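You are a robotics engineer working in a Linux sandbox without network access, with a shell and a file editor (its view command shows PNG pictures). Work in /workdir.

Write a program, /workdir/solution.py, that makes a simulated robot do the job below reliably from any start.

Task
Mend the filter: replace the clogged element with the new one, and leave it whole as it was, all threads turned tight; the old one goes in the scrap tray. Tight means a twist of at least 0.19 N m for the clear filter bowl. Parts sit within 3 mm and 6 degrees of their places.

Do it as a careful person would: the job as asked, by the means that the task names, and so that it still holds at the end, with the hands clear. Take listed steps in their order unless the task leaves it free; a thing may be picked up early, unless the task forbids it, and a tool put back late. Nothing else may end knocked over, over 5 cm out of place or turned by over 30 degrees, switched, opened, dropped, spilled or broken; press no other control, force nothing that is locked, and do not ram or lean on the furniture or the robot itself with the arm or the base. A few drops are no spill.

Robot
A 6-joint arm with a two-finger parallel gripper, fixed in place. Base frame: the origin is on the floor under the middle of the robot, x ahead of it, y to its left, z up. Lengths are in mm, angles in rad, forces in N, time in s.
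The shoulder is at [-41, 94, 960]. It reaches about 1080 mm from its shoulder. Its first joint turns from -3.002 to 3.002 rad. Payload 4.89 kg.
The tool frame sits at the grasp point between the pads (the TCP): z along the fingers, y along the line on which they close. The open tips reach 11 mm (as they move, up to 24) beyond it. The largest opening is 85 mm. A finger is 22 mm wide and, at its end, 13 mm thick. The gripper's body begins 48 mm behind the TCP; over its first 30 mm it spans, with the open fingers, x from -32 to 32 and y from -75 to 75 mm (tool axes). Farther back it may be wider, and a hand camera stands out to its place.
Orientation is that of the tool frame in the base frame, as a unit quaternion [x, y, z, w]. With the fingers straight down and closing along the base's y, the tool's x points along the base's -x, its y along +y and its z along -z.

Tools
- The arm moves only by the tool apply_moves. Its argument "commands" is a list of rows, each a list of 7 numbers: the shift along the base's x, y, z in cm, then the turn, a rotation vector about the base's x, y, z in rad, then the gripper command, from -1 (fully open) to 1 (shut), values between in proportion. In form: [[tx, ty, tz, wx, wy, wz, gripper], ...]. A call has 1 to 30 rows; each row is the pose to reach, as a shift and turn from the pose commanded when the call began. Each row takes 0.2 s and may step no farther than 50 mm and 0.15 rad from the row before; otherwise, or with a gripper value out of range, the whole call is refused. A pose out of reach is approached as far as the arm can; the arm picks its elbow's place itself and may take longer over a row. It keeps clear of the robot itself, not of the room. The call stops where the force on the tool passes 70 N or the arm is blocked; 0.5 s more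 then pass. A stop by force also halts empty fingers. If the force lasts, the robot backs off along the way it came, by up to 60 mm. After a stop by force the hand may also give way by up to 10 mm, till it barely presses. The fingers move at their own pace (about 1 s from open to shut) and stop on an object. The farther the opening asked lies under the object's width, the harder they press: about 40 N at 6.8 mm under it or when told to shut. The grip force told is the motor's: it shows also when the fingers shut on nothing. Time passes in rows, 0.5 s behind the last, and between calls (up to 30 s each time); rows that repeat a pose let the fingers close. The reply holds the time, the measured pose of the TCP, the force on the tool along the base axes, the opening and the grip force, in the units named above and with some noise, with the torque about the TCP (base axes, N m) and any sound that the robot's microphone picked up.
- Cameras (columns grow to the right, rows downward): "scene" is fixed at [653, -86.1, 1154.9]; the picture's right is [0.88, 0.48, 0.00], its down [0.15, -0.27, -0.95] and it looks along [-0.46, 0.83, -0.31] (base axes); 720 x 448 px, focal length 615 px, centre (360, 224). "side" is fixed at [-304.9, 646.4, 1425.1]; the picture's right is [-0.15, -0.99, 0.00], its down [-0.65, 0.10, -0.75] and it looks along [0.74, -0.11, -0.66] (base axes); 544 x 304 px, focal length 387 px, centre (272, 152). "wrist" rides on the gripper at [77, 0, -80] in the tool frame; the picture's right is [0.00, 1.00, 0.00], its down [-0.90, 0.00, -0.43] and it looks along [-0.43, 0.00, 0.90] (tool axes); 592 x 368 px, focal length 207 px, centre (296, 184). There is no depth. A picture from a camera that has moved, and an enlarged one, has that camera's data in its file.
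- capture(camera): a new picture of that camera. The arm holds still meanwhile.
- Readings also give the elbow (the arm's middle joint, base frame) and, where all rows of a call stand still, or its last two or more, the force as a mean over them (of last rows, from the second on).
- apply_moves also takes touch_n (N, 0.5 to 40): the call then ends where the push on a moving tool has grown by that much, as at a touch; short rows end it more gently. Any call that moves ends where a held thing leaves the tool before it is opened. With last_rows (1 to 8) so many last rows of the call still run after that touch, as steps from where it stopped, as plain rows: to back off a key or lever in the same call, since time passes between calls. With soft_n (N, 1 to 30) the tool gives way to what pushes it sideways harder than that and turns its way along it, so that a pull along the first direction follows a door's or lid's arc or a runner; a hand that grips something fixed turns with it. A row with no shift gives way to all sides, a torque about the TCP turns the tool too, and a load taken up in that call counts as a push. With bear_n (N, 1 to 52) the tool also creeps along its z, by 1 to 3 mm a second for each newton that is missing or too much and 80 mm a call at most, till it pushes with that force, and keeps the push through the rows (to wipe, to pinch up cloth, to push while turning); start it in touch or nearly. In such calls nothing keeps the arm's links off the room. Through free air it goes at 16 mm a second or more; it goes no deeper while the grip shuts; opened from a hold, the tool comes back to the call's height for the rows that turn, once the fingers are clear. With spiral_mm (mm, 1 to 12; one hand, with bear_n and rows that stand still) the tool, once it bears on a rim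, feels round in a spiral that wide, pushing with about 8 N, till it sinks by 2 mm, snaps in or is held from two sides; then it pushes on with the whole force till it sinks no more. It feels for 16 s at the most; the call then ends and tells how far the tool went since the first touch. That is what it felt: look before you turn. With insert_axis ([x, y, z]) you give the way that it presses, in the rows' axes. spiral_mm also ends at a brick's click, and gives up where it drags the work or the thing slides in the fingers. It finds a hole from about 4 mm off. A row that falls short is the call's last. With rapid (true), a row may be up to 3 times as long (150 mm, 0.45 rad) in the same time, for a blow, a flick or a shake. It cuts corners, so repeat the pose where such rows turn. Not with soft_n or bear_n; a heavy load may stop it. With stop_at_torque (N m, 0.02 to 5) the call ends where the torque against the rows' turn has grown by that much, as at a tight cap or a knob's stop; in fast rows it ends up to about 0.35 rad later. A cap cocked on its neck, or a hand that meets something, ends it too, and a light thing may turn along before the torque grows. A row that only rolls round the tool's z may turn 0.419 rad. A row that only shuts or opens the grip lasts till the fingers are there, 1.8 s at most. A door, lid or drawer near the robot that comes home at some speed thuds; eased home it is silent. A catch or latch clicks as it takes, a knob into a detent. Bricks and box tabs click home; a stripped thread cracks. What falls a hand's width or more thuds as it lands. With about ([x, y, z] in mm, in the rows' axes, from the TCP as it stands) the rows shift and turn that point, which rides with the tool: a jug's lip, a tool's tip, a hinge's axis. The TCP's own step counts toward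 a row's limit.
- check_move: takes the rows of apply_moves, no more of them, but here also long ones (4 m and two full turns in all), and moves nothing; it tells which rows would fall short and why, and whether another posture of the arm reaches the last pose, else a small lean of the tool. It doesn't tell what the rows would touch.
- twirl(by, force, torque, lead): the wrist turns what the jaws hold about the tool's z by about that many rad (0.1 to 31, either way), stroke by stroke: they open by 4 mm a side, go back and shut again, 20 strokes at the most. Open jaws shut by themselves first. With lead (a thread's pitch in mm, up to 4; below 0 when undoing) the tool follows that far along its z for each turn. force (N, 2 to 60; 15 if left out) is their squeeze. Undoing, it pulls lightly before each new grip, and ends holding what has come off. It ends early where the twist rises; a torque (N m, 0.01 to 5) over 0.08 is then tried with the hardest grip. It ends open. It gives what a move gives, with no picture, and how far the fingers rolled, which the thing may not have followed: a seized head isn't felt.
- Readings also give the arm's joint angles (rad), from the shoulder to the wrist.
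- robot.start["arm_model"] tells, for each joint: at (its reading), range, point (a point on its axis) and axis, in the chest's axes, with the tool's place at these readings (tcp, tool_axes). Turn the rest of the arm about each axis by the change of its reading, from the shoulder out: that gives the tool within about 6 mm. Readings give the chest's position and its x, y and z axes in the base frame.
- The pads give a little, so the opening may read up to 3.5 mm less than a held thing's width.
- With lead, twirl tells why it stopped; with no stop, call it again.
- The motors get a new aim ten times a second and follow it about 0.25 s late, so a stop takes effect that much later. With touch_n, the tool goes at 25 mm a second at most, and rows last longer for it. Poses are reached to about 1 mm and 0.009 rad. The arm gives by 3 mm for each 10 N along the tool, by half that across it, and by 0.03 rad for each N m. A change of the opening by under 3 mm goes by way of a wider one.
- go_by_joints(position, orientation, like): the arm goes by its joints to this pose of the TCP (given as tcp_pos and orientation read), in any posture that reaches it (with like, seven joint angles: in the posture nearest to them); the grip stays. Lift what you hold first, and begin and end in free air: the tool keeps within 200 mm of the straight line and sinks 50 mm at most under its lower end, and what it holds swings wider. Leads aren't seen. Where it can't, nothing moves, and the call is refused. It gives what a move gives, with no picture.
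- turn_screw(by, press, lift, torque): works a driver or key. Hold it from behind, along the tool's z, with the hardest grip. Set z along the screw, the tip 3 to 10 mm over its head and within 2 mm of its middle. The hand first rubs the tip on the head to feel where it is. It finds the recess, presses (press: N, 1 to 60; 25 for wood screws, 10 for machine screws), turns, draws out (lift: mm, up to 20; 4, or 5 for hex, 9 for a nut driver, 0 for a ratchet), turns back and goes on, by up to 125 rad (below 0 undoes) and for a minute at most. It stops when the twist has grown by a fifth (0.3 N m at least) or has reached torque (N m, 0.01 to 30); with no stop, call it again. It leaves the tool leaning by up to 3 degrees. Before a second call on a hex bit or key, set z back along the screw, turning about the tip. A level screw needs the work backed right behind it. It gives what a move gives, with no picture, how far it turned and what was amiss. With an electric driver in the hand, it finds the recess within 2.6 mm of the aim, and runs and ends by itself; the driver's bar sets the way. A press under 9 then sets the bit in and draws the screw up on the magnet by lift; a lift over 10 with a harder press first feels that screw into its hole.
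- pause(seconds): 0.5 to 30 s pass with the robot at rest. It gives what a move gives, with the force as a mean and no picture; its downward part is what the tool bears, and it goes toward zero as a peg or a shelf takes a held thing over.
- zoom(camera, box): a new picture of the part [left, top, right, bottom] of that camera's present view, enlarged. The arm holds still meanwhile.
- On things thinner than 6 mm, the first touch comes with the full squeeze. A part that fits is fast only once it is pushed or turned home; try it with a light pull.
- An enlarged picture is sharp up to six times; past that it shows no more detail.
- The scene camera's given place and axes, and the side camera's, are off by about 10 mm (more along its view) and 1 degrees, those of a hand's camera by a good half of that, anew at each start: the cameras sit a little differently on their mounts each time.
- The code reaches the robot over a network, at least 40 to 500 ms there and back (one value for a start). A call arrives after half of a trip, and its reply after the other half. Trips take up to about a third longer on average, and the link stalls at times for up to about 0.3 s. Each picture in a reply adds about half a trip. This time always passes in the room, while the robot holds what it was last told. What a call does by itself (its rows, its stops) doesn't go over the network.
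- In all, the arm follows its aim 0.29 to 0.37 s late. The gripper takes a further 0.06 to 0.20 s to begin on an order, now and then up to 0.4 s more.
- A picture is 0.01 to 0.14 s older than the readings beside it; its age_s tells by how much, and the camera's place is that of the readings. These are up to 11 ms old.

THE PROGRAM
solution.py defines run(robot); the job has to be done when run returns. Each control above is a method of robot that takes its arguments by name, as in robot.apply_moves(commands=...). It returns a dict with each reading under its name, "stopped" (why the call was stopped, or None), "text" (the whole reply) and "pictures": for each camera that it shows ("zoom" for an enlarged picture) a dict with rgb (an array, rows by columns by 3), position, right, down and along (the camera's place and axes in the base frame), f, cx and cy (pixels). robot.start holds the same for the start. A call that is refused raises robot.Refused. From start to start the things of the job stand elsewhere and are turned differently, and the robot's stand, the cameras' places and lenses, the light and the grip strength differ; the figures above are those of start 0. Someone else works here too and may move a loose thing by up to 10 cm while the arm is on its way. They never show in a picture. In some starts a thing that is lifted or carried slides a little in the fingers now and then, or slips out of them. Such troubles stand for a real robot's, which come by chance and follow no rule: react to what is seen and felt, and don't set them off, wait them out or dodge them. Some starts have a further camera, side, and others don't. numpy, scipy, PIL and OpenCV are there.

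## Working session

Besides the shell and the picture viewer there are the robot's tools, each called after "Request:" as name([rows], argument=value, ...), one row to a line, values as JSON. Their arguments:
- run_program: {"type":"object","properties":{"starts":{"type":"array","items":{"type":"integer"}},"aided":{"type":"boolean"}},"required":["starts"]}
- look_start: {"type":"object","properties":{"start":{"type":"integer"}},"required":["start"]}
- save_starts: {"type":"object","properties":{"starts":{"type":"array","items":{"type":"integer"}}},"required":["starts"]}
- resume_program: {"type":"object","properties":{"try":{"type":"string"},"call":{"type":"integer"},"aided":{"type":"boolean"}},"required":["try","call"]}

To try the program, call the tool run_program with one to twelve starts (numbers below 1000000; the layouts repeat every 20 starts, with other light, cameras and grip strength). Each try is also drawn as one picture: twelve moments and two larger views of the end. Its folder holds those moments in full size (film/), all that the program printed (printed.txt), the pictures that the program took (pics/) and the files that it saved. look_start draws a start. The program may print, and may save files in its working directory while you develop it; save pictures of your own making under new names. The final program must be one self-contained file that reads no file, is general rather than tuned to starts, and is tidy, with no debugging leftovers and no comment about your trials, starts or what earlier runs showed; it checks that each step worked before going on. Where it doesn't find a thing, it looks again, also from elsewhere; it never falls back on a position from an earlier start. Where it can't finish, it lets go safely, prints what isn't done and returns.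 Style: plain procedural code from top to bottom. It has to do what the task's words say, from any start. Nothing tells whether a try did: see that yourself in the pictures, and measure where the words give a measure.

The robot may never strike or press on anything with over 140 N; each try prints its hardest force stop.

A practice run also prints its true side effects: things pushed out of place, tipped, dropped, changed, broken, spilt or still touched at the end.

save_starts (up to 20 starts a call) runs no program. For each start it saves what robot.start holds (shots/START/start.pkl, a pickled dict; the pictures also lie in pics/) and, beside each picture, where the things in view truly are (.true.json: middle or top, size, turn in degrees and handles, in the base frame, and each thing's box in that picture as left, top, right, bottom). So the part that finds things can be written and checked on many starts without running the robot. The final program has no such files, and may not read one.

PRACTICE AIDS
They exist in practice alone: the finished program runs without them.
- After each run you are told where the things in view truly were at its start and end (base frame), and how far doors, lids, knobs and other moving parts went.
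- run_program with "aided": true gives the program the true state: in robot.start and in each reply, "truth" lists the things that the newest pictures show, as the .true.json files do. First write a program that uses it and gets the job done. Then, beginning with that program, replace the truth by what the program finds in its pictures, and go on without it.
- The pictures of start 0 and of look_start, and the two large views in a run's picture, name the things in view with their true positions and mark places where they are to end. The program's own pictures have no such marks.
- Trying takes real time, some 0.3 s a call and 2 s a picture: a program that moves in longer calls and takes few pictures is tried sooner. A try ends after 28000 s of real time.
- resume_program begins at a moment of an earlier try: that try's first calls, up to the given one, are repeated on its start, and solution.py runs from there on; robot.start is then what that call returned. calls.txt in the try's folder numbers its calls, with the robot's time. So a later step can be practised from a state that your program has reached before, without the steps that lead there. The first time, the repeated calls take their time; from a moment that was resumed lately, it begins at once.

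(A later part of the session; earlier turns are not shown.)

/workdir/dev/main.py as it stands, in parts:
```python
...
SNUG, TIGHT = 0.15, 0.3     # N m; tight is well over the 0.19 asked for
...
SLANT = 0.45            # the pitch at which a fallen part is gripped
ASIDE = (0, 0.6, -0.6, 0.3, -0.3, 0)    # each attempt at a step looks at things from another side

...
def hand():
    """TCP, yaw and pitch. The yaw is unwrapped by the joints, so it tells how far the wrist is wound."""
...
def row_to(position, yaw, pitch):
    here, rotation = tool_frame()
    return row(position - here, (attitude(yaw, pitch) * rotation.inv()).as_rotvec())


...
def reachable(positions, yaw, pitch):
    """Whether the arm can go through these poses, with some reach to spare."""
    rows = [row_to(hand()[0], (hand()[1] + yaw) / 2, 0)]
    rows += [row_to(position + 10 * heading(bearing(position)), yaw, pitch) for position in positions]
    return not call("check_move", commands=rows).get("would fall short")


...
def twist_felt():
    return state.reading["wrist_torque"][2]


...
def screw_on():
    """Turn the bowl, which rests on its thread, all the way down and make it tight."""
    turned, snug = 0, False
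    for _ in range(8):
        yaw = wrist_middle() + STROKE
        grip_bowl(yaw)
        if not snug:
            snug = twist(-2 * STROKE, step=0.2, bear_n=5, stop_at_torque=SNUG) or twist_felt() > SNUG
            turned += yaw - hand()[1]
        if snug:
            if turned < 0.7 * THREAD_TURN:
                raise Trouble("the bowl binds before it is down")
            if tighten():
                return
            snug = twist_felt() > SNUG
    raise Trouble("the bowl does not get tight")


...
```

```bash
cd /workdir && python3 - <<'E'
s=open('/workdir/dev/main.py').read()
def rep(a,b,n=1):
    global s
    assert s.count(a)==n,(s.count(a),a)
    s=s.replace(a,b)
rep("rows = [row_to(hand()[0], (hand()[1] + yaw) / 2, 0)]","rows = [row_to(*[(now + then) / 2 for now, then in zip(hand(), (positions[0], yaw, pitch))])]")
rep("ASIDE = (0, 0.6, -0.6, 0.3, -0.3, 0)    #","ASIDE = (0, 0.6, -0.6, 0.3, -0.3, 0.9)  #")
rep("            snug = twist_felt() > SNUG\n","            snug = abs(twist_felt()) > SNUG\n")
open('/workdir/dev/main.py','w').write(s)
E
sed -n 215,925p dev/main.py
```

```text
def travel(position, yaw, pitch=0.0):
    """Go over to a pose at or above the travelling height."""
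    rise()
    move(position, yaw, pitch)


# ---------------------------------------------------------------- pictures

def unit(vectors):
    return vectors / np.maximum(np.linalg.norm(vectors, axis=-1, keepdims=True), 1e-9)


def camera_axes(picture):
    return np.column_stack([picture["right"], picture["down"], picture["along"]])


def mounted(picture, mount):
    """A view: the picture with its camera's pose corrected by a shift and a turn in the camera's axes."""
    axes = camera_axes(picture)
    return dict(picture, eye=picture["position"] + axes @ mount[:3], size=np.array(picture["rgb"].shape[1::-1]),
                axes=axes @ Rotation.from_rotvec(mount[3:]).as_matrix())


def in_camera(view, points):
    return (points - view["eye"]) @ view["axes"]


def project(view, points):
    seen = in_camera(view, points)
    return seen[..., :2] / np.maximum(seen[..., 2:], 1) * view["f"] + [view["cx"], view["cy"]]


def in_picture(view, points):
    pixels = project(view, points)
    return np.all((pixels > 1) & (pixels < view["size"] - 1), -1)


def sample(image, pixels):
    return map_coordinates(image, [pixels[..., 1] - 0.5, pixels[..., 0] - 0.5], order=1)


def log_colours(picture):
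    return np.log(cv2.GaussianBlur(picture["rgb"].astype(np.float32), (0, 0), 1.0) + 4)


def mat_colour(picture):
    """The colour of the green bench mat, which gives a camera's brightness and cast."""
    colours = log_colours(picture).reshape(-1, 3)
    colours = colours[colours[:, 1] > np.log(35)]
    green = colours @ [-0.5, 1, -0.5]
    return np.median(colours[green > np.percentile(green, 97) - 0.06], 0)


def coloured(view, mat):
    """Add to a view, for each colour, how well each pixel matches it (0 to 1)."""
    r, light, b = np.moveaxis(log_colours(view) - mat, 2, 0)
    warm, blue = r - light, b - light

    def hue(warm_middle, blue_middle, spread):
        return expit(4 * (1 - np.hypot(warm - warm_middle, blue - blue_middle) / spread))

    colours = dict(mat=hue(0, 0, 0.13) * expit((light + 0.9) / 0.1),
                   red=expit((warm - 0.72) / 0.05) * expit((blue + 0.1) / 0.05),
                   grey=hue(0.22, 0.13, 0.17),
                   brown=hue(0.5, -0.15, 0.26) * expit(-light / 0.1),
                   dark=hue(0.15, 0.1, 0.35) * expit((-0.35 - light) / 0.12))
    return dict(view, ground=np.maximum(colours["mat"], colours["red"]), **colours)


def fixed_view(camera):
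    picture = call("capture", camera=camera)["pictures"][camera]
    return coloured(mounted(picture, np.zeros(6)), mat_colour(picture))


def wide_view():
    """The hand camera's whole view. What it shows of the bench goes into the map of free places."""
    picture = call("capture", camera="wrist")["pictures"]["wrist"]
    if state.mat is None:
        state.mat = mat_colour(picture)
    view = coloured(mounted(picture, state.mount), state.mat)
    view["size"][1] = view["cy"] + view["f"] * (-0.13 if state.held else 0.11)     # the hand fills the rows below
    points = plane(0)
    seen = in_picture(view, points)
    state.free[seen] = sample(view["mat"], project(view, points[seen])) > 0.4
    state.seen |= seen
    state.eye = view["eye"]
    return view


def close_view(point):
    """An enlarged view from the hand camera of the 130 mm around a point."""
    first = state.robot.start["pictures"]["wrist"]
    position, rotation = tool_frame()
    turn = rotation * Rotation.from_quat(state.robot.start["orientation"]).inv()
    camera = mounted(dict(first, position=position + turn.apply(first["position"] - state.robot.start["tcp_pos"]),
                          **{axis: turn.apply(first[axis]) for axis in ("right", "down", "along")}), state.mount)
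    size = camera["size"]
    box = size * np.clip(130 * first["f"] / in_camera(camera, point)[2] / size[1], 1 / 6, 1)
    corner = np.clip(project(camera, point) - box / 2, 0, size - box)
    reply = call("zoom", camera="wrist", box=[int(edge) for edge in (*corner, *(corner + box))])
    return coloured(mounted(reply["pictures"]["zoom"], state.mount), state.mat)


def overview(point, short=40):
    """Look down on a place from high up and a little short of it, or from as near as the arm reaches."""
    yaw = bearing(point) + ASIDE[state.attempt]
    for distance in range(short, 440, 40):
        position = at_height(point, OVERVIEW) - distance * heading(yaw)
        if reachable([position], yaw, 0):
            travel(position, yaw)
            break
    return wide_view()


# ---------------------------------------------------------------- matching parts to pictures

def plane(height):
    """The bench map's cells, at a height over the bench."""
    return np.dstack([GRID, np.full(GRID.shape[:2], state.bench + height)])


def lay(view, centres, axes, points):
    """The pixels of a part's points, for each of many poses."""
    sideways = unit(np.cross(axes, view["eye"] - centres))
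    return project(view, centres[:, None] + points @ np.stack([np.cross(sideways, axes), sideways, axes], 1))


def upright(places):
    centres = np.atleast_2d(places)[:, :3]
    return centres, np.broadcast_to(UP, centres.shape)


def on_its_side(places):
    """A lying part's place is its centre and, fourth, the heading from its top to its foot."""
    places = np.atleast_2d(places)
    return places[:, :3], -heading(places[:, 3])


def paint_score(view, centres, axes, paint):
    """How well each pose has the right colours in the right places (0 to 1)."""
    shares = [sample(view[colour], lay(view, centres, axes, points)).mean(1) for colour, points in paint]
    return np.prod(np.add(shares, 0.02), 0) ** (1 / len(paint))


def edge_tensor(view, sigma):
    r, g, b = np.moveaxis(np.log(view["rgb"].astype(np.float32) + 20), 2, 0)
    image = cv2.GaussianBlur(np.dstack([(r + g + b) / 3, 1.5 * (r - g), 1.5 * (b - g)]), (0, 0), sigma)
    gx, gy = (cv2.Sobel(image, -1, *order) * (sigma / 8) for order in ((1, 0), (0, 1)))
    return (gx * gx).sum(2), (gx * gy).sum(2), (gy * gy).sum(2)


def edge_score(view, tensor, centres, axes, outline):
    """How well edges run along the outline at each pose: 2 to 4 at a match, under about 1 elsewhere."""
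    pixels = lay(view, centres, axes, outline.reshape(-1, 3))
    tx, ty = np.moveaxis(unit(pixels[:, 1::2] - pixels[:, ::2]), 2, 0)
    xx, xy, yy = (sample(part, pixels[:, ::2]) for part in tensor)
    across = xx * ty * ty - 2 * xy * tx * ty + yy * tx * tx
    return np.log((4e-4 + across) / (4e-4 + 0.5 * (xx + yy - across))).mean(1)


def fit(view, outline, poses, start, span, scale):
    """Search from coarse to fine for the parameters whose pose puts the outline on edges.

    poses turns rows of parameters into centres and axes. Each parameter is searched within its span
    of start; its scale is the change that shifts the outline by about a millimetre.
    """
    best, scale = np.array(start, float), np.array(scale, float)
    pixels_per_mm = view["f"] / in_camera(view, poses(best[None])[0][0])[2]
    reach = np.round(np.array(span) / scale / 1.3).astype(int)
    for blur, step, rounds in ((1.0, 1.3, 1), (0.5, 0.5, 6), (0.3, 0.15, 6)):
        tensor = edge_tensor(view, max(1.0, blur * pixels_per_mm))
        for _ in range(rounds):
            steps = np.array(list(itertools.product(*[range(-n, n + 1) for n in reach])))
            scores = edge_score(view, tensor, *poses(best + steps * step * scale), outline)
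            best = best + steps[scores.argmax()] * step * scale
            reach = np.minimum(reach, 2)
            if np.abs(steps[scores.argmax()]).max() < 2:
                break
    return best, scores.max()


def likely_places(view, looks):
    """The few places where a thing resting in one way best matches its colours, each with its score."""
    centres = plane(looks.height).reshape(-1, 3)
    centres = centres[in_picture(view, centres) & (np.linalg.norm(centres[:, :2] - state.pivot, axis=1) < 1050)]
    poses = on_its_side if looks.lies else upright
    scores = np.array([paint_score(view, *poses(np.c_[centres, bearing(centres) + turn]), looks.paint + looks.surround)
                       for turn in looks.turns])
    places = []
    while len(places) < 3 and scores.size and scores.max() > 0.55:
        turn, cell = np.unravel_index(scores.argmax(), scores.shape)
        centre = centres[cell]
        places.append((scores.max(), np.r_[centre, bearing(centre) + looks.turns[turn]] if looks.lies else centre))
        scores[:, np.linalg.norm(centres - centre, axis=1) < 35] = 0
    return places


def places_to_look(first):
    """The given place, then the nearest places all over the mat."""
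    yield first
    visited = [first[:2]]
    for _ in range(7):
        cells = GRID[state.mat_seen | state.free]
        cells = cells[np.abs(np.linalg.norm(cells - state.pivot, axis=1) - 650) < 250]
        cells = cells[np.linalg.norm(cells[:, None] - visited, axis=2).min(1) > 170]
        if len(cells):
            visited.append(cells[np.linalg.norm(cells - first[:2], axis=1).argmin()])
            yield visited[-1]


# ---------------------------------------------------------------- finding things

def match(looks, place, span):
    """Take a close look at a place. Returns how well a thing resting in that way fits, and exactly where."""
    view = close_view(place[:3])
    poses = on_its_side if looks.lies else upright
    spans, scales = (span, span, 0, 0.3)[:len(place)], (1, 1, 1, 0.04)[:len(place)]
    place, edges = fit(view, looks.outline, poses, place, spans, scales)
    colours = paint_score(view, *poses(place), looks.paint)[0]
    return edges * np.interp(colours, (0.5, 0.75), (0, 1)), place


def locate(part, centre, span=9, least=1.5):
    """The exact centre of a part that stands about there, or None if it does not."""
    score, centre = match(part.standing, centre, span)
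    if score > least:
        return centre


def in_tray(point):
    return "tray" in state.last_place and np.linalg.norm(point[:2] - state.last_place["tray"]) < 58


def search(part):
    """Look for a loose part, first where it was last known to be. Returns how it rests, and its place."""
    for place in places_to_look(state.last_place.get(part.name, state.seat)):
        view = overview(place)
        finds = []
        for looks in [part.standing] + (part.fallen if state.attempt else []):
            for _, guess in likely_places(view, looks):
                guess[2] += TRAY_FLOOR * in_tray(guess)
                finds.append((*match(looks, guess, 12), looks))
        score, place, looks = max(finds, key=lambda find: find[0], default=(0, None, None))
        if score > 1.5:
            state.last_place[part.name] = place[:3]
            return looks, place
    raise Trouble(f"the {part.name} is not to be found")


def look_at_seat():
    """Hover over the filter, with the fingers open."""
    set_fingers(BOWL.opening)
    travel(at_height(state.seat, TRAVEL), bearing(state.seat) + ASIDE[state.attempt])


def seated(part):
    """The element's centre if it sits on the filter's seat, else None."""
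    look_at_seat()
    centre = locate(part, state.seat + part.half * UP, span=4, least=1.9)
    if centre is not None and np.linalg.norm((centre - state.seat)[:2]) < 2.8:
        return centre


def bowl_height():
    """How high the bowl's lower rim is over the seat, or None if the bowl is not on the filter."""
    look_at_seat()
    centre = state.seat + (BOWL.half + 3) * UP
    centre, score = fit(close_view(centre), RING_FRONT, upright, centre, (0, 0, 9), (1, 1, 1))
    if score > 1.6:
        return centre[2] - BOWL.half - state.seat[2]


def red_patch(view):
    """The largest red patch at the height of the tray's rim, as a rectangle of map cells, or None."""
    red = (sample(view["red"], project(view, plane(TRAY_RIM))) > 0.5).astype(np.uint8)
    red = cv2.morphologyEx(red, cv2.MORPH_OPEN, np.ones((3, 3), np.uint8))
    red[~cells_near(state.seat, 500)] = 0
    patches = cv2.findContours(red, cv2.RETR_EXTERNAL, cv2.CHAIN_APPROX_NONE)[0]
    patches = [patch for patch in patches if cv2.contourArea(patch) * CELL ** 2 > 1500]
    if patches:
        corners = cv2.boxPoints(cv2.minAreaRect(max(patches, key=cv2.contourArea)))
        return corners * CELL + GRID[0, 0]


def find_tray():
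    """The scrap tray's middle and the direction of its long side."""
    for place in places_to_look(state.last_place.get("tray", state.seat)):
        for _ in range(3):
            corners = red_patch(overview(place, -20))
            if corners is None:
                break
            short, long = sorted(np.diff(corners[:3], axis=0), key=np.linalg.norm)
            whole = abs(np.linalg.norm(long) - 120) < 20 and abs(np.linalg.norm(short) - 100) < 20
            from_above = np.linalg.norm(corners.mean(0) - place[:2]) < 40
            place = corners.mean(0)
            if whole and from_above:
                state.last_place["tray"] = place
                return place, unit(long)
    raise Trouble("the scrap tray is not to be found")


def cells_near(points, distance):
    """The cells of the bench map that lie within a distance of any of the points."""
    return np.linalg.norm(GRID[:, :, None] - np.atleast_2d(points)[:, :2], axis=3).min(2) < distance


def map_value(values, points):
    return sample(values, (points - GRID[0, 0]) / CELL + 0.5)


def clearance(blocked):
    """The distance from each cell of the bench map to the nearest blocked one."""
    blocked = cv2.morphologyEx(blocked.astype(np.uint8), cv2.MORPH_OPEN, np.ones((2, 2), np.uint8))
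    return cv2.distanceTransform(1 - blocked, cv2.DIST_L2, 5) * CELL


def free_spot():
    """A place on the mat near the filter, well within reach and well away from other things."""
    room = clearance(~state.free)
    reach = np.linalg.norm(GRID - state.pivot, axis=2)
    merit = 4 * np.minimum(room, 90) - np.linalg.norm(GRID - state.seat[:2], axis=2) - 0.3 * reach
    merit[(room < 55) | (reach > 800) | (reach < 400)] = -np.inf
    if np.isinf(merit.max()):
        raise Trouble("no free place is in sight")
    return GRID.reshape(-1, 2)[merit.argmax()]


def place_for_leaning_hand():
    """A free spot, and a yaw at which the hand can lie low beside it with the most room."""
    spot, room = free_spot(), clearance(~state.free)

    def room_for_hand(yaw):
        return map_value(room, spot + np.outer([60, 120, 180, 240], heading(yaw)[:2])).clip(0, 80).sum()

    yaws = bearing(spot) + np.outer([1, -1], [1.6, 2.0, 1.2, 2.4]).T.ravel()
    for yaw in sorted(yaws, key=room_for_hand, reverse=True):
        if reachable([at_height(spot, height) for height in (TRAVEL, 25)], yaw, SLANT - np.pi / 2):
            return spot, yaw
    raise Trouble("there is no room to turn a part over")


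# ---------------------------------------------------------------- picking up and setting down

def finger_places(part, centre, yaw):
    """Where the open fingers and their knuckles come down beside a part."""
    return centre[:2] + np.outer([-1.7, -1, 1, 1.7], heading(yaw + np.pi / 2)[:2]) * (part.opening / 2 + 10)


def choose_grasp(part, centre):
    """The yaw with most room for the fingers, and the least pitch at which the arm reaches."""
    top = centre + part.half * UP
    hidden = np.linspace(0, 2 * part.half / (state.eye - top)[2], 3)[:, None] * (top - state.eye) + centre
    room = clearance(state.bumped | state.seen & ~state.free & ~cells_near(hidden, 1.25 * part.radius + 10))

    def merit(turn):
        fingers = finger_places(part, centre, bearing(centre) + turn)
        return min(map_value(room, fingers).min(), 30) - 2 * abs(turn)

    turns = sorted(np.radians(np.arange(-90, 91, 15)), key=merit, reverse=True)
    way = [at_height(centre, TRAVEL + 5), centre + part.grip * UP]
    for turn, pitch in [(turns[0], 0)] + [(0, lean) for lean in (0.15, 0.3, 0.45, 0.6)]:
        yaw = bearing(centre) + turn
        if reachable(way, yaw, pitch):
            return yaw, pitch
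    raise Trouble(f"the {part.name} is out of reach")


def close_on(part):
    set_fingers(0)
    if not part.width - 4.5 < state.reading["finger_gap"] < part.width + 5.5:
        raise Trouble(f"the fingers did not close on the {part.name}")


def check_hold():
    """Measure how far the held part hangs under the TCP, and at which pitch of the hand it is upright."""
    position, rotation = tool_frame()

    def poses(rows):
        axes = rotation.apply(np.c_[-np.sin(rows[:, 1]), np.zeros(len(rows)), -np.cos(rows[:, 1])])
        return position - axes * rows[:, :1], axes

    start = np.array([state.held.grip + 9, state.lean])
    view = close_view(poses(start[None])[0][0] + 10 * UP)
    (hang, lean), score = fit(view, state.held.standing.outline, poses, start, (24, 0.45), (1, 0.03))
    if score < 1.4:
        raise Trouble(f"the {state.held.name} does not sit properly in the fingers")
    state.hang = hang
    if abs(lean - state.lean) > 0.06:
        state.lean = lean


def lift(part):
    """Take up a standing part that has been gripped."""
    state.held, state.hang, state.lean = part, part.grip, hand()[2]
    rise()
    check_hold()


def pick(part, centre):
    """Come down on a standing part, looking on the way, and lift it. False if it is no longer there."""
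    yaw, pitch = choose_grasp(part, centre)
    grip = part.half - 3 if in_tray(centre) else part.grip      # the fingertips stay over the tray's rim
    set_fingers(part.opening)
    travel(at_height(centre, TRAVEL), yaw, pitch)
    for height in (None, part.half + 28, grip):
        if height and move(centre + height * UP, yaw, pitch, step=5, touch_n=8):
            state.bumped |= cells_near(finger_places(part, centre, yaw), 10)
            raise Trouble(f"the fingers met something near the {part.name}")
        centre = locate(part, centre)
        if centre is None:
            return False
    settle(centre + grip * UP, yaw, pitch)
    close_on(part)
    lift(part)
    return True


def turn_over(part, looks, place):
    """Grip a fallen part, give it a quarter turn toward upright and put it down on a free place."""
    if looks.lies:
        yaw = np.clip(place[3], bearing(place) - STROKE, bearing(place) + STROKE)
        grip = place[:3] + (28 - looks.height) * UP - part.grip * heading(yaw)
    else:
        yaw, grip = choose_grasp(part, place)[0], place + 20 * UP
    spot, spot_yaw = place_for_leaning_hand()
    set_fingers(part.opening)
    travel(at_height(grip, TRAVEL), yaw, SLANT)
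    if move(grip, yaw, SLANT, step=5, touch_n=8):
        state.bumped |= cells_near(finger_places(part, grip, yaw), 10)
        raise Trouble(f"the fingers met something near the {part.name}")
    close_on(part)
    state.held, state.hang, state.lean = part, part.grip, SLANT
    travel(at_height(spot, TRAVEL), spot_yaw, SLANT - np.pi / 2)
    state.last_place[part.name] = spot
    if not move(at_height(spot, 22), step=4, touch_n=4):
        raise Trouble(f"the {part.name} touched nothing")
    let_go()
    rise()


def fetch(part):
    """Find a loose part and pick it up: follow it if someone moves it, and right it if it has fallen over."""
    for _ in range(5):
        known = state.last_place.get(part.name)
        looks, place = search(part)
        if known is None or np.linalg.norm(place[:2] - known[:2]) > 25:
            looks, place = search(part)
        if looks is not part.standing:
            turn_over(part, looks, place)
        elif pick(part, place):
            return
    raise Trouble(f"the {part.name} was not where it had been seen")


def carry_to(place, yaw):
    """Bring the held part over a place, upright, and check how it is held."""
    rise()
    state.last_place[state.held.name] = place
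    move(np.r_[place[:2], hand()[0][2]], yaw, state.lean)
    check_hold()
    rise()


def held_foot():
    """The height of the held part's lower end."""
    return hand()[0][2] - state.hang - state.held.half


def lower_to(place, yaw, clear, force):
    """Lower the held part until it touches, taking fresh aim clear mm over the place."""
    foot = place + (state.hang + state.held.half) * UP
    if move(foot + clear * UP, yaw, state.lean, step=5, touch_n=force):
        return
    settle(foot + clear * UP, yaw, state.lean)
    if not move(foot - 10 * UP, yaw, state.lean, step=3, touch_n=force):
        raise Trouble(f"the {state.held.name} touched nothing")


def let_go():
    part, state.held = state.held, None
    set_fingers(part.opening)


def set_down(place, yaw, ground):
    """Stand the held part on the mat or in the red tray. False if the place turns out not to be clear."""
    carry_to(place, yaw)
    view = wide_view()
    room = dots(*[arc(radius, 0, 0, 95, 10) for radius in (8, 18, state.held.radius + 12)])
    if paint_score(view, *upright(place), [(ground, room)])[0] < 0.85:
        return False
    lower_to(place, yaw, 25, 3)
    check_hold()
    if held_foot() > place[2] + 6:
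        raise Trouble(f"the {state.held.name} came down on something")
    let_go()
    rise()
    return True


def park():
    """Stand the held part on a free place of the bench."""
    for _ in range(4):
        spot = free_spot()
        if set_down(at_height(spot, 0), bearing(spot), "mat"):
            return
        state.free[cells_near(spot, 20)] = False
    raise Trouble(f"there is no room for the {state.held.name}")


def free_hand():
    """Get the hand empty and up in the air, whatever has happened."""
    for put_down in (park, lambda: move(at_height(hand()[0], 30), step=5, touch_n=3)):
        with contextlib.suppress(Trouble, state.robot.Refused):
            if state.held:
                put_down()
    state.held = None
    with contextlib.suppress(Trouble, state.robot.Refused):
        if state.opening < NEW.opening:
            set_fingers(min(85, max(NEW.opening, state.reading["finger_gap"] + 20)))
        rise()


# ---------------------------------------------------------------- the bowl's thread

def wrist_middle():
    """The yaw at which the wrist of the upright hand is in the middle of its range."""
    return state.reading["joint angles"][0]


def grip_bowl(yaw):
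    """Take a new grip on the bowl on the filter."""
    set_fingers(BOWL.opening)
    twist(yaw - hand()[1])
    settle(state.seat + (THREAD_DEPTH / 2 + BOWL.half + BOWL.grip) * UP, yaw, 0)
    close_on(BOWL)


def unscrew():
    """Undo the bowl stroke by stroke until a light pull lifts it, and take it up."""
    for stroke in range(1, 7):
        grip_bowl(wrist_middle() - STROKE)
        for angle, step in ((0.5, 0.1), (2 * STROKE - 0.5, 0.35)):
            twist(angle, THREAD_PITCH * angle / (2 * np.pi), step)
        if stroke * 2 * STROKE > THREAD_TURN:
            position = hand()[0]
            if not move(position + 10 * UP, step=2, touch_n=10):
                lift(BOWL)
                return
            move(position)
    raise Trouble("the bowl does not come off")


def twist_felt():
    return state.reading["wrist_torque"][2]


def tighten():
    """Turn on in small steps. True once the twist is enough: over three readings, or clearly in one."""
    felt = []
    while len(felt) < 20 and hand()[1] > wrist_middle() - STROKE - 0.1:
        twist(-0.05)
        felt.append(twist_felt())
        if felt[-1] > 1.4 * TIGHT or len(felt) >= 3 and np.mean(felt[-3:]) > TIGHT:
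            return True
    return False


def screw_on():
    """Turn the bowl, which rests on its thread, all the way down and make it tight."""
    turned, snug = 0, False
    for _ in range(8):
        yaw = wrist_middle() + STROKE
        grip_bowl(yaw)
        if not snug:
            snug = twist(-2 * STROKE, step=0.2, bear_n=5, stop_at_torque=SNUG) or twist_felt() > SNUG
            turned += yaw - hand()[1]
        if snug:
            if turned < 0.7 * THREAD_TURN:
                raise Trouble("the bowl binds before it is down")
            if tighten():
                return
            snug = abs(twist_felt()) > SNUG
    raise Trouble("the bowl does not get tight")


# ---------------------------------------------------------------- the job

def solve_mount(sightings, cap):
    """The hand camera's true mount and the cap's true place, from views with the cap seen in each."""
    def misfit(values):
        errors = [values[:3] / 6, values[3:6] / 0.015]
        for view, seen in sightings:
            expected, distance = in_camera(mounted(view, values[:6]), values[6:]), np.linalg.norm(seen)
            errors += [(unit(expected) - unit(seen)) * distance / 0.15, [(np.linalg.norm(expected) / distance - 1) / 0.01]]
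        return np.concatenate(errors)

    solution = least_squares(misfit, np.r_[state.mount, cap], loss="soft_l1", x_scale=[1] * 3 + [0.01] * 3 + [1] * 3)
    return solution.x[:6], solution.x[6:]


def measure_filter(cap):
    """Look at the old element's cap from all round, to measure the filter and the hand camera's mount."""
    sightings, facing = [], bearing(cap)
    state.mount = np.zeros(6)
    for pose in (None, (0, 0.45, 80), (0.3, 0, 50), (-1.3, 0, 90), (-2.8, 0, 45), (-2.8, 0, -10)):
        if pose:
            turn, pitch, distance = pose
            position = cap - attitude(facing + turn, pitch).apply(distance * UP)
            if move(position, facing + turn, pitch, **(dict(step=5, touch_n=8) if distance < 0 else {})):
                raise Trouble("the fingers met the filter")
        view = close_view(cap)
        found, score = fit(view, FILTER.outline, upright, cap, (14, 14, 12 if pose else 28), (1, 1, 3))
        if score < 1.5:
            return False
        sightings.append((view, in_camera(view, found)))
        state.mount, cap = solve_mount(sightings, found)
    state.seat = cap - 2 * OLD.half * UP
    state.bench = state.seat[2] - SEAT_HEIGHT
    return True


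def find_filter():
    set_fingers(85)
    guesses = [(0, hand()[0])]
    for camera in state.robot.start["pictures"]:
        if camera != "wrist":
            view = fixed_view(camera)
            state.mat_seen |= sample(view["mat"], project(view, plane(0))) > 0.8
            guesses += likely_places(view, FILTER)
    guesses = [place for _, place in sorted(guesses, key=lambda guess: -guess[0])]
    for place in itertools.chain(guesses[:2], places_to_look(guesses[0])):
        view = overview(place)
        for _, cap in likely_places(view, FILTER):
            if measure_filter(cap):
                return
            if hand()[0][2] < state.bench + OVERVIEW - 10:
                break
    raise Trouble("the filter is not to be found")


def take_bowl_off():
    overview(state.seat, 70)
    if bowl_height() is not None:
        unscrew()
    elif BOWL.name in state.last_place:
        fetch(BOWL)
    else:
        raise Trouble("no bowl is seen on the filter")
    park()


def scrap_old_element():
    middle, long_side = find_tray()
    centre = seated(OLD)
    if centre is None:
        if state.attempt > 2 and in_tray(search(OLD)[1]):
            return      # it has fallen into the tray, where the fingers cannot get at it
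        fetch(OLD)
    elif not pick(OLD, centre):
        raise Trouble("the clogged element was lost from sight")
    yaw = bearing(middle)
    if abs(state.lean) < 0.1:
        yaw += (np.arctan2(long_side[1], long_side[0]) - yaw) % np.pi - np.pi / 2
    if not set_down(at_height(middle, TRAY_FLOOR), yaw, "red"):
        raise Trouble("the tray is no longer where it was seen")
    centre = locate(OLD, at_height(middle, TRAY_FLOOR + OLD.half))
    find_tray()
    if centre is None or not in_tray(centre):
        raise Trouble("the clogged element is not seen in the tray")


def fit_new_element():
    if seated(NEW) is not None:
        return
    fetch(NEW)
    yaw = bearing(state.seat)
    carry_to(state.seat, yaw)
    lower_to(state.seat, yaw, 40, 5)
    check_hold()
    if held_foot() > state.seat[2] + 4:
        send([row()] * 5, bear_n=8, spiral_mm=4, insert_axis=[0, 0, -1])
        check_hold()
    if held_foot() > state.seat[2] + 4:
        raise Trouble("the new element does not go down on its seat")
    let_go()
    rise()
    if seated(NEW) is None:
        raise Trouble("the new element is not seen on its seat")


def put_bowl_on():
    if bowl_height() is not None:
        take_bowl_off()
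    fit_new_element()
    fetch(BOWL)
    # The next grip is at right angles to this one, which centres the bowl both ways.
    yaw = bearing(state.seat) + STROKE - np.pi / 2
    carry_to(state.seat, yaw)
    lower_to(state.seat, yaw, 2 * NEW.half + 12, 4)
    if held_foot() > state.seat[2] + 40:
        raise Trouble("the bowl does not go down over the element")
    let_go()
    move(hand()[0], pitch=0)
    screw_on()
    height = bowl_height()
    if height is None or height > 3.2:
        raise Trouble("the bowl is not fully down")
```

```bash
cd /workdir; ls; ls dev; cat dev/build.sh; wc -l dev/main.py; sed -n 1,330p dev/main.py
```

```text
dev
ov.py
pics
runs
shots
solution.py
start0
aided1.py
base.py
build.sh
col.py
drop.py
heat.py
hook.py
lie.py
logs.py
m1.py
m2.py
m3.py
m4.py
main.py
main_v1.py
margins.py
mont.py
mounts.pkl
mounts2.pkl
obs.pkl
offs.py
show.py
slides.py
solution_aided.py
t1.py
t10.py
t2.py
t3.py
t4.py
t4b.py
t5.py
t6.py
t7.py
t8.py
t9.py
tq.py
v0.py
vis.py
#!/bin/sh
cd /workdir; if [ "$1" = final ]; then cp dev/main.py solution.py; else cat dev/main.py dev/hook.py $1 > solution.py; fi; python3 -c "import solution"; rm -rf __pycache__
953 dev/main.py
"""Replace the clogged element of a bench vacuum filter with the new one.

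Lengths are in mm, angles in rad. The parts are round, so a part's pose is its centre and its axis.
The hand's pose is the TCP, a yaw (the heading across which the fingers close) and a pitch (the
fingers' lean from straight down toward that heading).
"""
import contextlib
import itertools
from types import SimpleNamespace

import cv2
import numpy as np
from scipy.ndimage import map_coordinates
from scipy.optimize import least_squares
from scipy.spatial.transform import Rotation
from scipy.special import expit

UP = np.array([0.0, 0.0, 1.0])
BENCH_GUESS = 740       # only to start the search: the bench is measured once the filter is found
SEAT_HEIGHT = 32        # the filter's seat over the bench
TRAY_FLOOR, TRAY_RIM = 4, 30
TRAVEL, OVERVIEW = 150, 280     # heights of the TCP over the bench
THREAD_PITCH, THREAD_DEPTH = 2.0, 5.0
THREAD_TURN = 2 * np.pi * THREAD_DEPTH / THREAD_PITCH
STROKE = 2.8            # the wrist's turn to either side of its middle
SNUG, TIGHT = 0.15, 0.3     # N m; tight is well over the 0.19 asked for
CELL = 4                # of the bench map
SLANT = 0.45            # the pitch at which a fallen part is gripped
ASIDE = (0, 0.6, -0.6, 0.3, -0.3, 0.9)  # each attempt at a step looks at things from another side

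state = SimpleNamespace()


class Trouble(Exception):
    """A step did not go as meant; the hand is freed and the step begins again with a new look."""


# ---------------------------------------------------------------- what the parts look like
# Points are given about a part's centre: z along its axis, x toward the camera.

def arc(radius, height, middle=0, half=180, count=24):
    """Short strokes (pairs of points) along a circle; middle and half-width in degrees."""
    angles = np.radians(middle + half * (2 * (np.arange(count) + 0.5) / count - 1))
    return np.stack([np.c_[radius * np.cos(a), radius * np.sin(a), np.full(count, height)]
                     for a in (angles, angles + 0.01)], 1)


def flanks(radius, heights):
    """Short strokes along both sides of a cylinder."""
    return np.array([[[0, y, h], [0, y, h + 0.1]] for y in (-radius, radius) for h in heights])


def dots(*arcs):
    return np.concatenate(arcs)[:, 0]


def stance(height, outline, paint, surround, turns=(0,)):
    """How a thing looks in one way of resting. One that lies has several turns: the headings to try."""
    return SimpleNamespace(height=height, outline=np.concatenate(outline), paint=paint, turns=turns,
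                           surround=[("ground", points) for points in surround], lies=len(turns) > 1)


def element(name, colour):
    body = (colour, dots(*[arc(16, h, 0, 50, 4) for h in (-12, 0, 12)]))
    standing = stance(27, [arc(16.5, 27, 180, 100), arc(16.3, 23.3, 0, 70, 20), arc(9.6, 27, 0, 100, 12),
                           arc(8.2, 23.3, 180, 70, 12), arc(16.3, -23.3, 0, 65, 12), arc(16.3, -27, 0, 75, 12),
                           flanks(16.2, range(-24, 1, 6))],
                      [("grey", dots(arc(13, 27, count=12))), body],
                      [dots(arc(23, 27, 180, 100, 10), arc(23, -27, 0, 100, 10))])
    lying = stance(16.5, [arc(16.4, h, 0, 70, 10) for h in (-27, -23.3, 23.3, 27)] + [flanks(16.2, range(-24, 25, 4))],
                   [body, (colour, dots(flanks(11, (-18, 18))))],
                   [dots(flanks(23, (-20, 0, 20))), dots(flanks(8, (-40, 40)))], np.radians(range(-90, 90, 15)))
    return SimpleNamespace(name=name, radius=16.5, half=27, width=33, opening=52, grip=12, carry=100,
                           standing=standing, fallen=[lying])


def ring(middle):
    """An upright bowl is known by its dark ring, whose middle is this far over the bowl's centre."""
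    low, high = middle - 7.75, middle + 7.75
    return stance(32, [arc(27.5, low, 0, 75), arc(27.4, high, count=36), arc(22.4, high, 180, 105),
                       arc(22.5, low + 0.3, 180, 65)],
                  [("dark", dots(arc(27, middle, 0, 70, 10))), ("dark", dots(arc(23, middle + 2, 180, 70, 10)))],
                  [dots(arc(8, middle, count=6)), dots(arc(36, low, 0, 110, 12))])


OLD = element("clogged element", "brown")
NEW = element("new element", "grey")
LYING_BOWL = stance(26.5, [arc(27.5, -32, 0, 70), arc(27.5, -16.5, 0, 70), flanks(27.5, range(-30, -17, 2)),
                           flanks(25.3, range(-10, 30, 4)), arc(25, 31.5, 0, 70, 10)],
                    [("dark", dots(arc(27.5, -24, side, 35, 5))) for side in (-40, 40)],
                    [dots(flanks(35, (-24, 0, 24))), dots(flanks(12, (-55, 12, 40)))], np.radians(range(-180, 180, 15)))
BOWL = SimpleNamespace(name="bowl", radius=28, half=32, width=51, opening=72, grip=9, carry=122,
                       standing=ring(-24.25), fallen=[ring(24.25), LYING_BOWL])
RING_FRONT = np.concatenate([arc(27.5, -32, 0, 75), arc(27.4, -16.5, 0, 110)])
FILTER = stance(SEAT_HEIGHT + 2 * OLD.half, [arc(16.5, 0, count=48), arc(9.6, 0), arc(8, -1.6)],
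                [("grey", dots(arc(13, 0, count=8))),
                 ("brown", dots(*[arc(16, h, 0, 45, 3) for h in (-27, -19, -11)])),
                 ("dark", dots(arc(27, -46, 0, 60, 8))),
                 ("grey", dots(arc(32, -57, 0, 90, 8), arc(32, -75, 0, 60, 6))),
                 ("mat", dots(arc(70, -86, 0, 120, 12)))], [])     # about the middle of its element's cap
GRID = np.stack(np.meshgrid(*[np.arange(-1100.0, 1100, CELL)] * 2), -1)


# ---------------------------------------------------------------- the arm

def call(control, **arguments):
    reply = getattr(state.robot, control)(**arguments)
    if "tcp_pos" in reply:
        state.reading = reply
    return reply


def heading(yaw):
    return np.stack([np.cos(yaw), np.sin(yaw), np.zeros_like(yaw)], -1)


def bearing(point):
    """The yaw that faces a point from the arm's first joint."""
    return np.arctan2(point[..., 1] - state.pivot[1], point[..., 0] - state.pivot[0])


def at_height(point, height):
    """The place at this height over the bench, above or below a point."""
    return np.array([point[0], point[1], state.bench + height])


def attitude(yaw, pitch):
    return Rotation.from_euler("ZY", [yaw, np.pi - pitch])


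def tool_frame():
    return np.array(state.reading["tcp_pos"], float), Rotation.from_quat(state.reading["orientation"])


def hand():
    """TCP, yaw and pitch. The yaw is unwrapped by the joints, so it tells how far the wrist is wound."""
    position, rotation = tool_frame()
    across, along = rotation.apply([[0, 1, 0], [0, 0, 1]])
    joints = state.reading["joint angles"]
    yaw = np.arctan2(-across[0], across[1])
    yaw += 2 * np.pi * round((joints[0] - joints[-1] - yaw) / (2 * np.pi))
    return position, yaw, np.arctan2(along @ heading(yaw), -along[2])


def row(shift=(0, 0, 0), turn=(0, 0, 0)):
    return [float(value) for value in (*np.divide(shift, 10), *turn, 1 - 2 * state.opening / 85)]


def row_to(position, yaw, pitch):
    here, rotation = tool_frame()
    return row(position - here, (attitude(yaw, pitch) * rotation.inv()).as_rotvec())


def send(rows, **stops):
    """Run the rows. Tells whether one of the stops asked for ended them; any other stop is trouble."""
    before = hand()[0]
    reply = call("apply_moves", commands=rows, **stops)
    if state.held and reply["finger_gap"] < state.held.width - 8:
        lost, state.held = state.held, None
        state.last_place[lost.name] = (before + hand()[0]) / 2
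        raise Trouble(f"the {lost.name} left the fingers")
    if "out of reach" in reply["text"]:
        raise Trouble("a pose was out of reach")
    if reply["stopped"] and not stops:
        raise Trouble(f"the arm was stopped: {reply['stopped']}")
    return bool(reply["stopped"])


def move(position, yaw=None, pitch=None, step=40, **stops):
    """Go straight to a pose, step mm a row. A yaw or pitch left out stays as it is."""
    goal = np.r_[position, hand()[1] if yaw is None else yaw, hand()[2] if pitch is None else pitch]
    for _ in range(6):
        start = np.hstack(hand())
        way = goal - start
        count = int(np.ceil(max(1, np.linalg.norm(way[:3]) / step, np.abs(way[3:]).sum() / 0.14)))
        poses = [start + way * (k + 1) / count for k in range(min(count, 20))]
        stopped = send([row_to(pose[:3], *pose[3:]) for pose in poses], **stops)
        if stopped or count <= 20:
            return stopped
    raise Trouble("the arm does not get to its goal")


def settle(position, yaw, pitch):
    """Go to a pose near by, and correct what is left over."""
    for _ in range(3):
        move(position, yaw, pitch, step=15)
        if np.linalg.norm(hand()[0] - position) < 0.8:
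            return


def twist(angle, rise=0.0, step=0.35, **stops):
    """Turn the upright hand about the vertical."""
    count = int(abs(angle) / step) + 1
    return send([row(UP * rise * k / count, UP * angle * k / count) for k in range(1, count + 1)], **stops)


def set_fingers(opening):
    state.opening = opening
    send([row(), row()])


def reachable(positions, yaw, pitch):
    """Whether the arm can go through these poses, with some reach to spare."""
    rows = [row_to(*[(now + then) / 2 for now, then in zip(hand(), (positions[0], yaw, pitch))])]
    rows += [row_to(position + 10 * heading(bearing(position)), yaw, pitch) for position in positions]
    return not call("check_move", commands=rows).get("would fall short")


def rise():
    """Go straight up to the height at which the hand and what it holds pass over everything."""
    position = hand()[0]
    height = state.held.carry + state.held.half + state.hang if state.held else TRAVEL
    if position[2] < state.bench + height - 2:
        move(at_height(position, height), step=20)


def travel(position, yaw, pitch=0.0):
    """Go over to a pose at or above the travelling height."""
    rise()
    move(position, yaw, pitch)


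# ---------------------------------------------------------------- pictures

def unit(vectors):
    return vectors / np.maximum(np.linalg.norm(vectors, axis=-1, keepdims=True), 1e-9)


def camera_axes(picture):
    return np.column_stack([picture["right"], picture["down"], picture["along"]])


def mounted(picture, mount):
    """A view: the picture with its camera's pose corrected by a shift and a turn in the camera's axes."""
    axes = camera_axes(picture)
    return dict(picture, eye=picture["position"] + axes @ mount[:3], size=np.array(picture["rgb"].shape[1::-1]),
                axes=axes @ Rotation.from_rotvec(mount[3:]).as_matrix())


def in_camera(view, points):
    return (points - view["eye"]) @ view["axes"]


def project(view, points):
    seen = in_camera(view, points)
    return seen[..., :2] / np.maximum(seen[..., 2:], 1) * view["f"] + [view["cx"], view["cy"]]


def in_picture(view, points):
    pixels = project(view, points)
    return np.all((pixels > 1) & (pixels < view["size"] - 1), -1)


def sample(image, pixels):
    return map_coordinates(image, [pixels[..., 1] - 0.5, pixels[..., 0] - 0.5], order=1)


def log_colours(picture):
    return np.log(cv2.GaussianBlur(picture["rgb"].astype(np.float32), (0, 0), 1.0) + 4)


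def mat_colour(picture):
    """The colour of the green bench mat, which gives a camera's brightness and cast."""
    colours = log_colours(picture).reshape(-1, 3)
    colours = colours[colours[:, 1] > np.log(35)]
    green = colours @ [-0.5, 1, -0.5]
    return np.median(colours[green > np.percentile(green, 97) - 0.06], 0)


def coloured(view, mat):
    """Add to a view, for each colour, how well each pixel matches it (0 to 1)."""
    r, light, b = np.moveaxis(log_colours(view) - mat, 2, 0)
    warm, blue = r - light, b - light

    def hue(warm_middle, blue_middle, spread):
        return expit(4 * (1 - np.hypot(warm - warm_middle, blue - blue_middle) / spread))

    colours = dict(mat=hue(0, 0, 0.13) * expit((light + 0.9) / 0.1),
                   red=expit((warm - 0.72) / 0.05) * expit((blue + 0.1) / 0.05),
                   grey=hue(0.22, 0.13, 0.17),
                   brown=hue(0.5, -0.15, 0.26) * expit(-light / 0.1),
                   dark=hue(0.15, 0.1, 0.35) * expit((-0.35 - light) / 0.12))
    return dict(view, ground=np.maximum(colours["mat"], colours["red"]), **colours)


def fixed_view(camera):
    picture = call("capture", camera=camera)["pictures"][camera]
    return coloured(mounted(picture, np.zeros(6)), mat_colour(picture))


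def wide_view():
    """The hand camera's whole view. What it shows of the bench goes into the map of free places."""
    picture = call("capture", camera="wrist")["pictures"]["wrist"]
    if state.mat is None:
        state.mat = mat_colour(picture)
    view = coloured(mounted(picture, state.mount), state.mat)
    view["size"][1] = view["cy"] + view["f"] * (-0.13 if state.held else 0.11)     # the hand fills the rows below
    points = plane(0)
    seen = in_picture(view, points)
    state.free[seen] = sample(view["mat"], project(view, points[seen])) > 0.4
    state.seen |= seen
    state.eye = view["eye"]
    return view


def close_view(point):
    """An enlarged view from the hand camera of the 130 mm around a point."""
    first = state.robot.start["pictures"]["wrist"]
    position, rotation = tool_frame()
    turn = rotation * Rotation.from_quat(state.robot.start["orientation"]).inv()
    camera = mounted(dict(first, position=position + turn.apply(first["position"] - state.robot.start["tcp_pos"]),
                          **{axis: turn.apply(first[axis]) for axis in ("right", "down", "along")}), state.mount)
    size = camera["size"]
    box = size * np.clip(130 * first["f"] / in_camera(camera, point)[2] / size[1], 1 / 6, 1)
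    corner = np.clip(project(camera, point) - box / 2, 0, size - box)
    reply = call("zoom", camera="wrist", box=[int(edge) for edge in (*corner, *(corner + box))])
    return coloured(mounted(reply["pictures"]["zoom"], state.mount), state.mat)


def overview(point, short=40):
    """Look down on a place from high up and a little short of it, or from as near as the arm reaches."""
    yaw = bearing(point) + ASIDE[state.attempt]
    for distance in range(short, 440, 40):
        position = at_height(point, OVERVIEW) - distance * heading(yaw)
        if reachable([position], yaw, 0):
            travel(position, yaw)
            break
    return wide_view()
```

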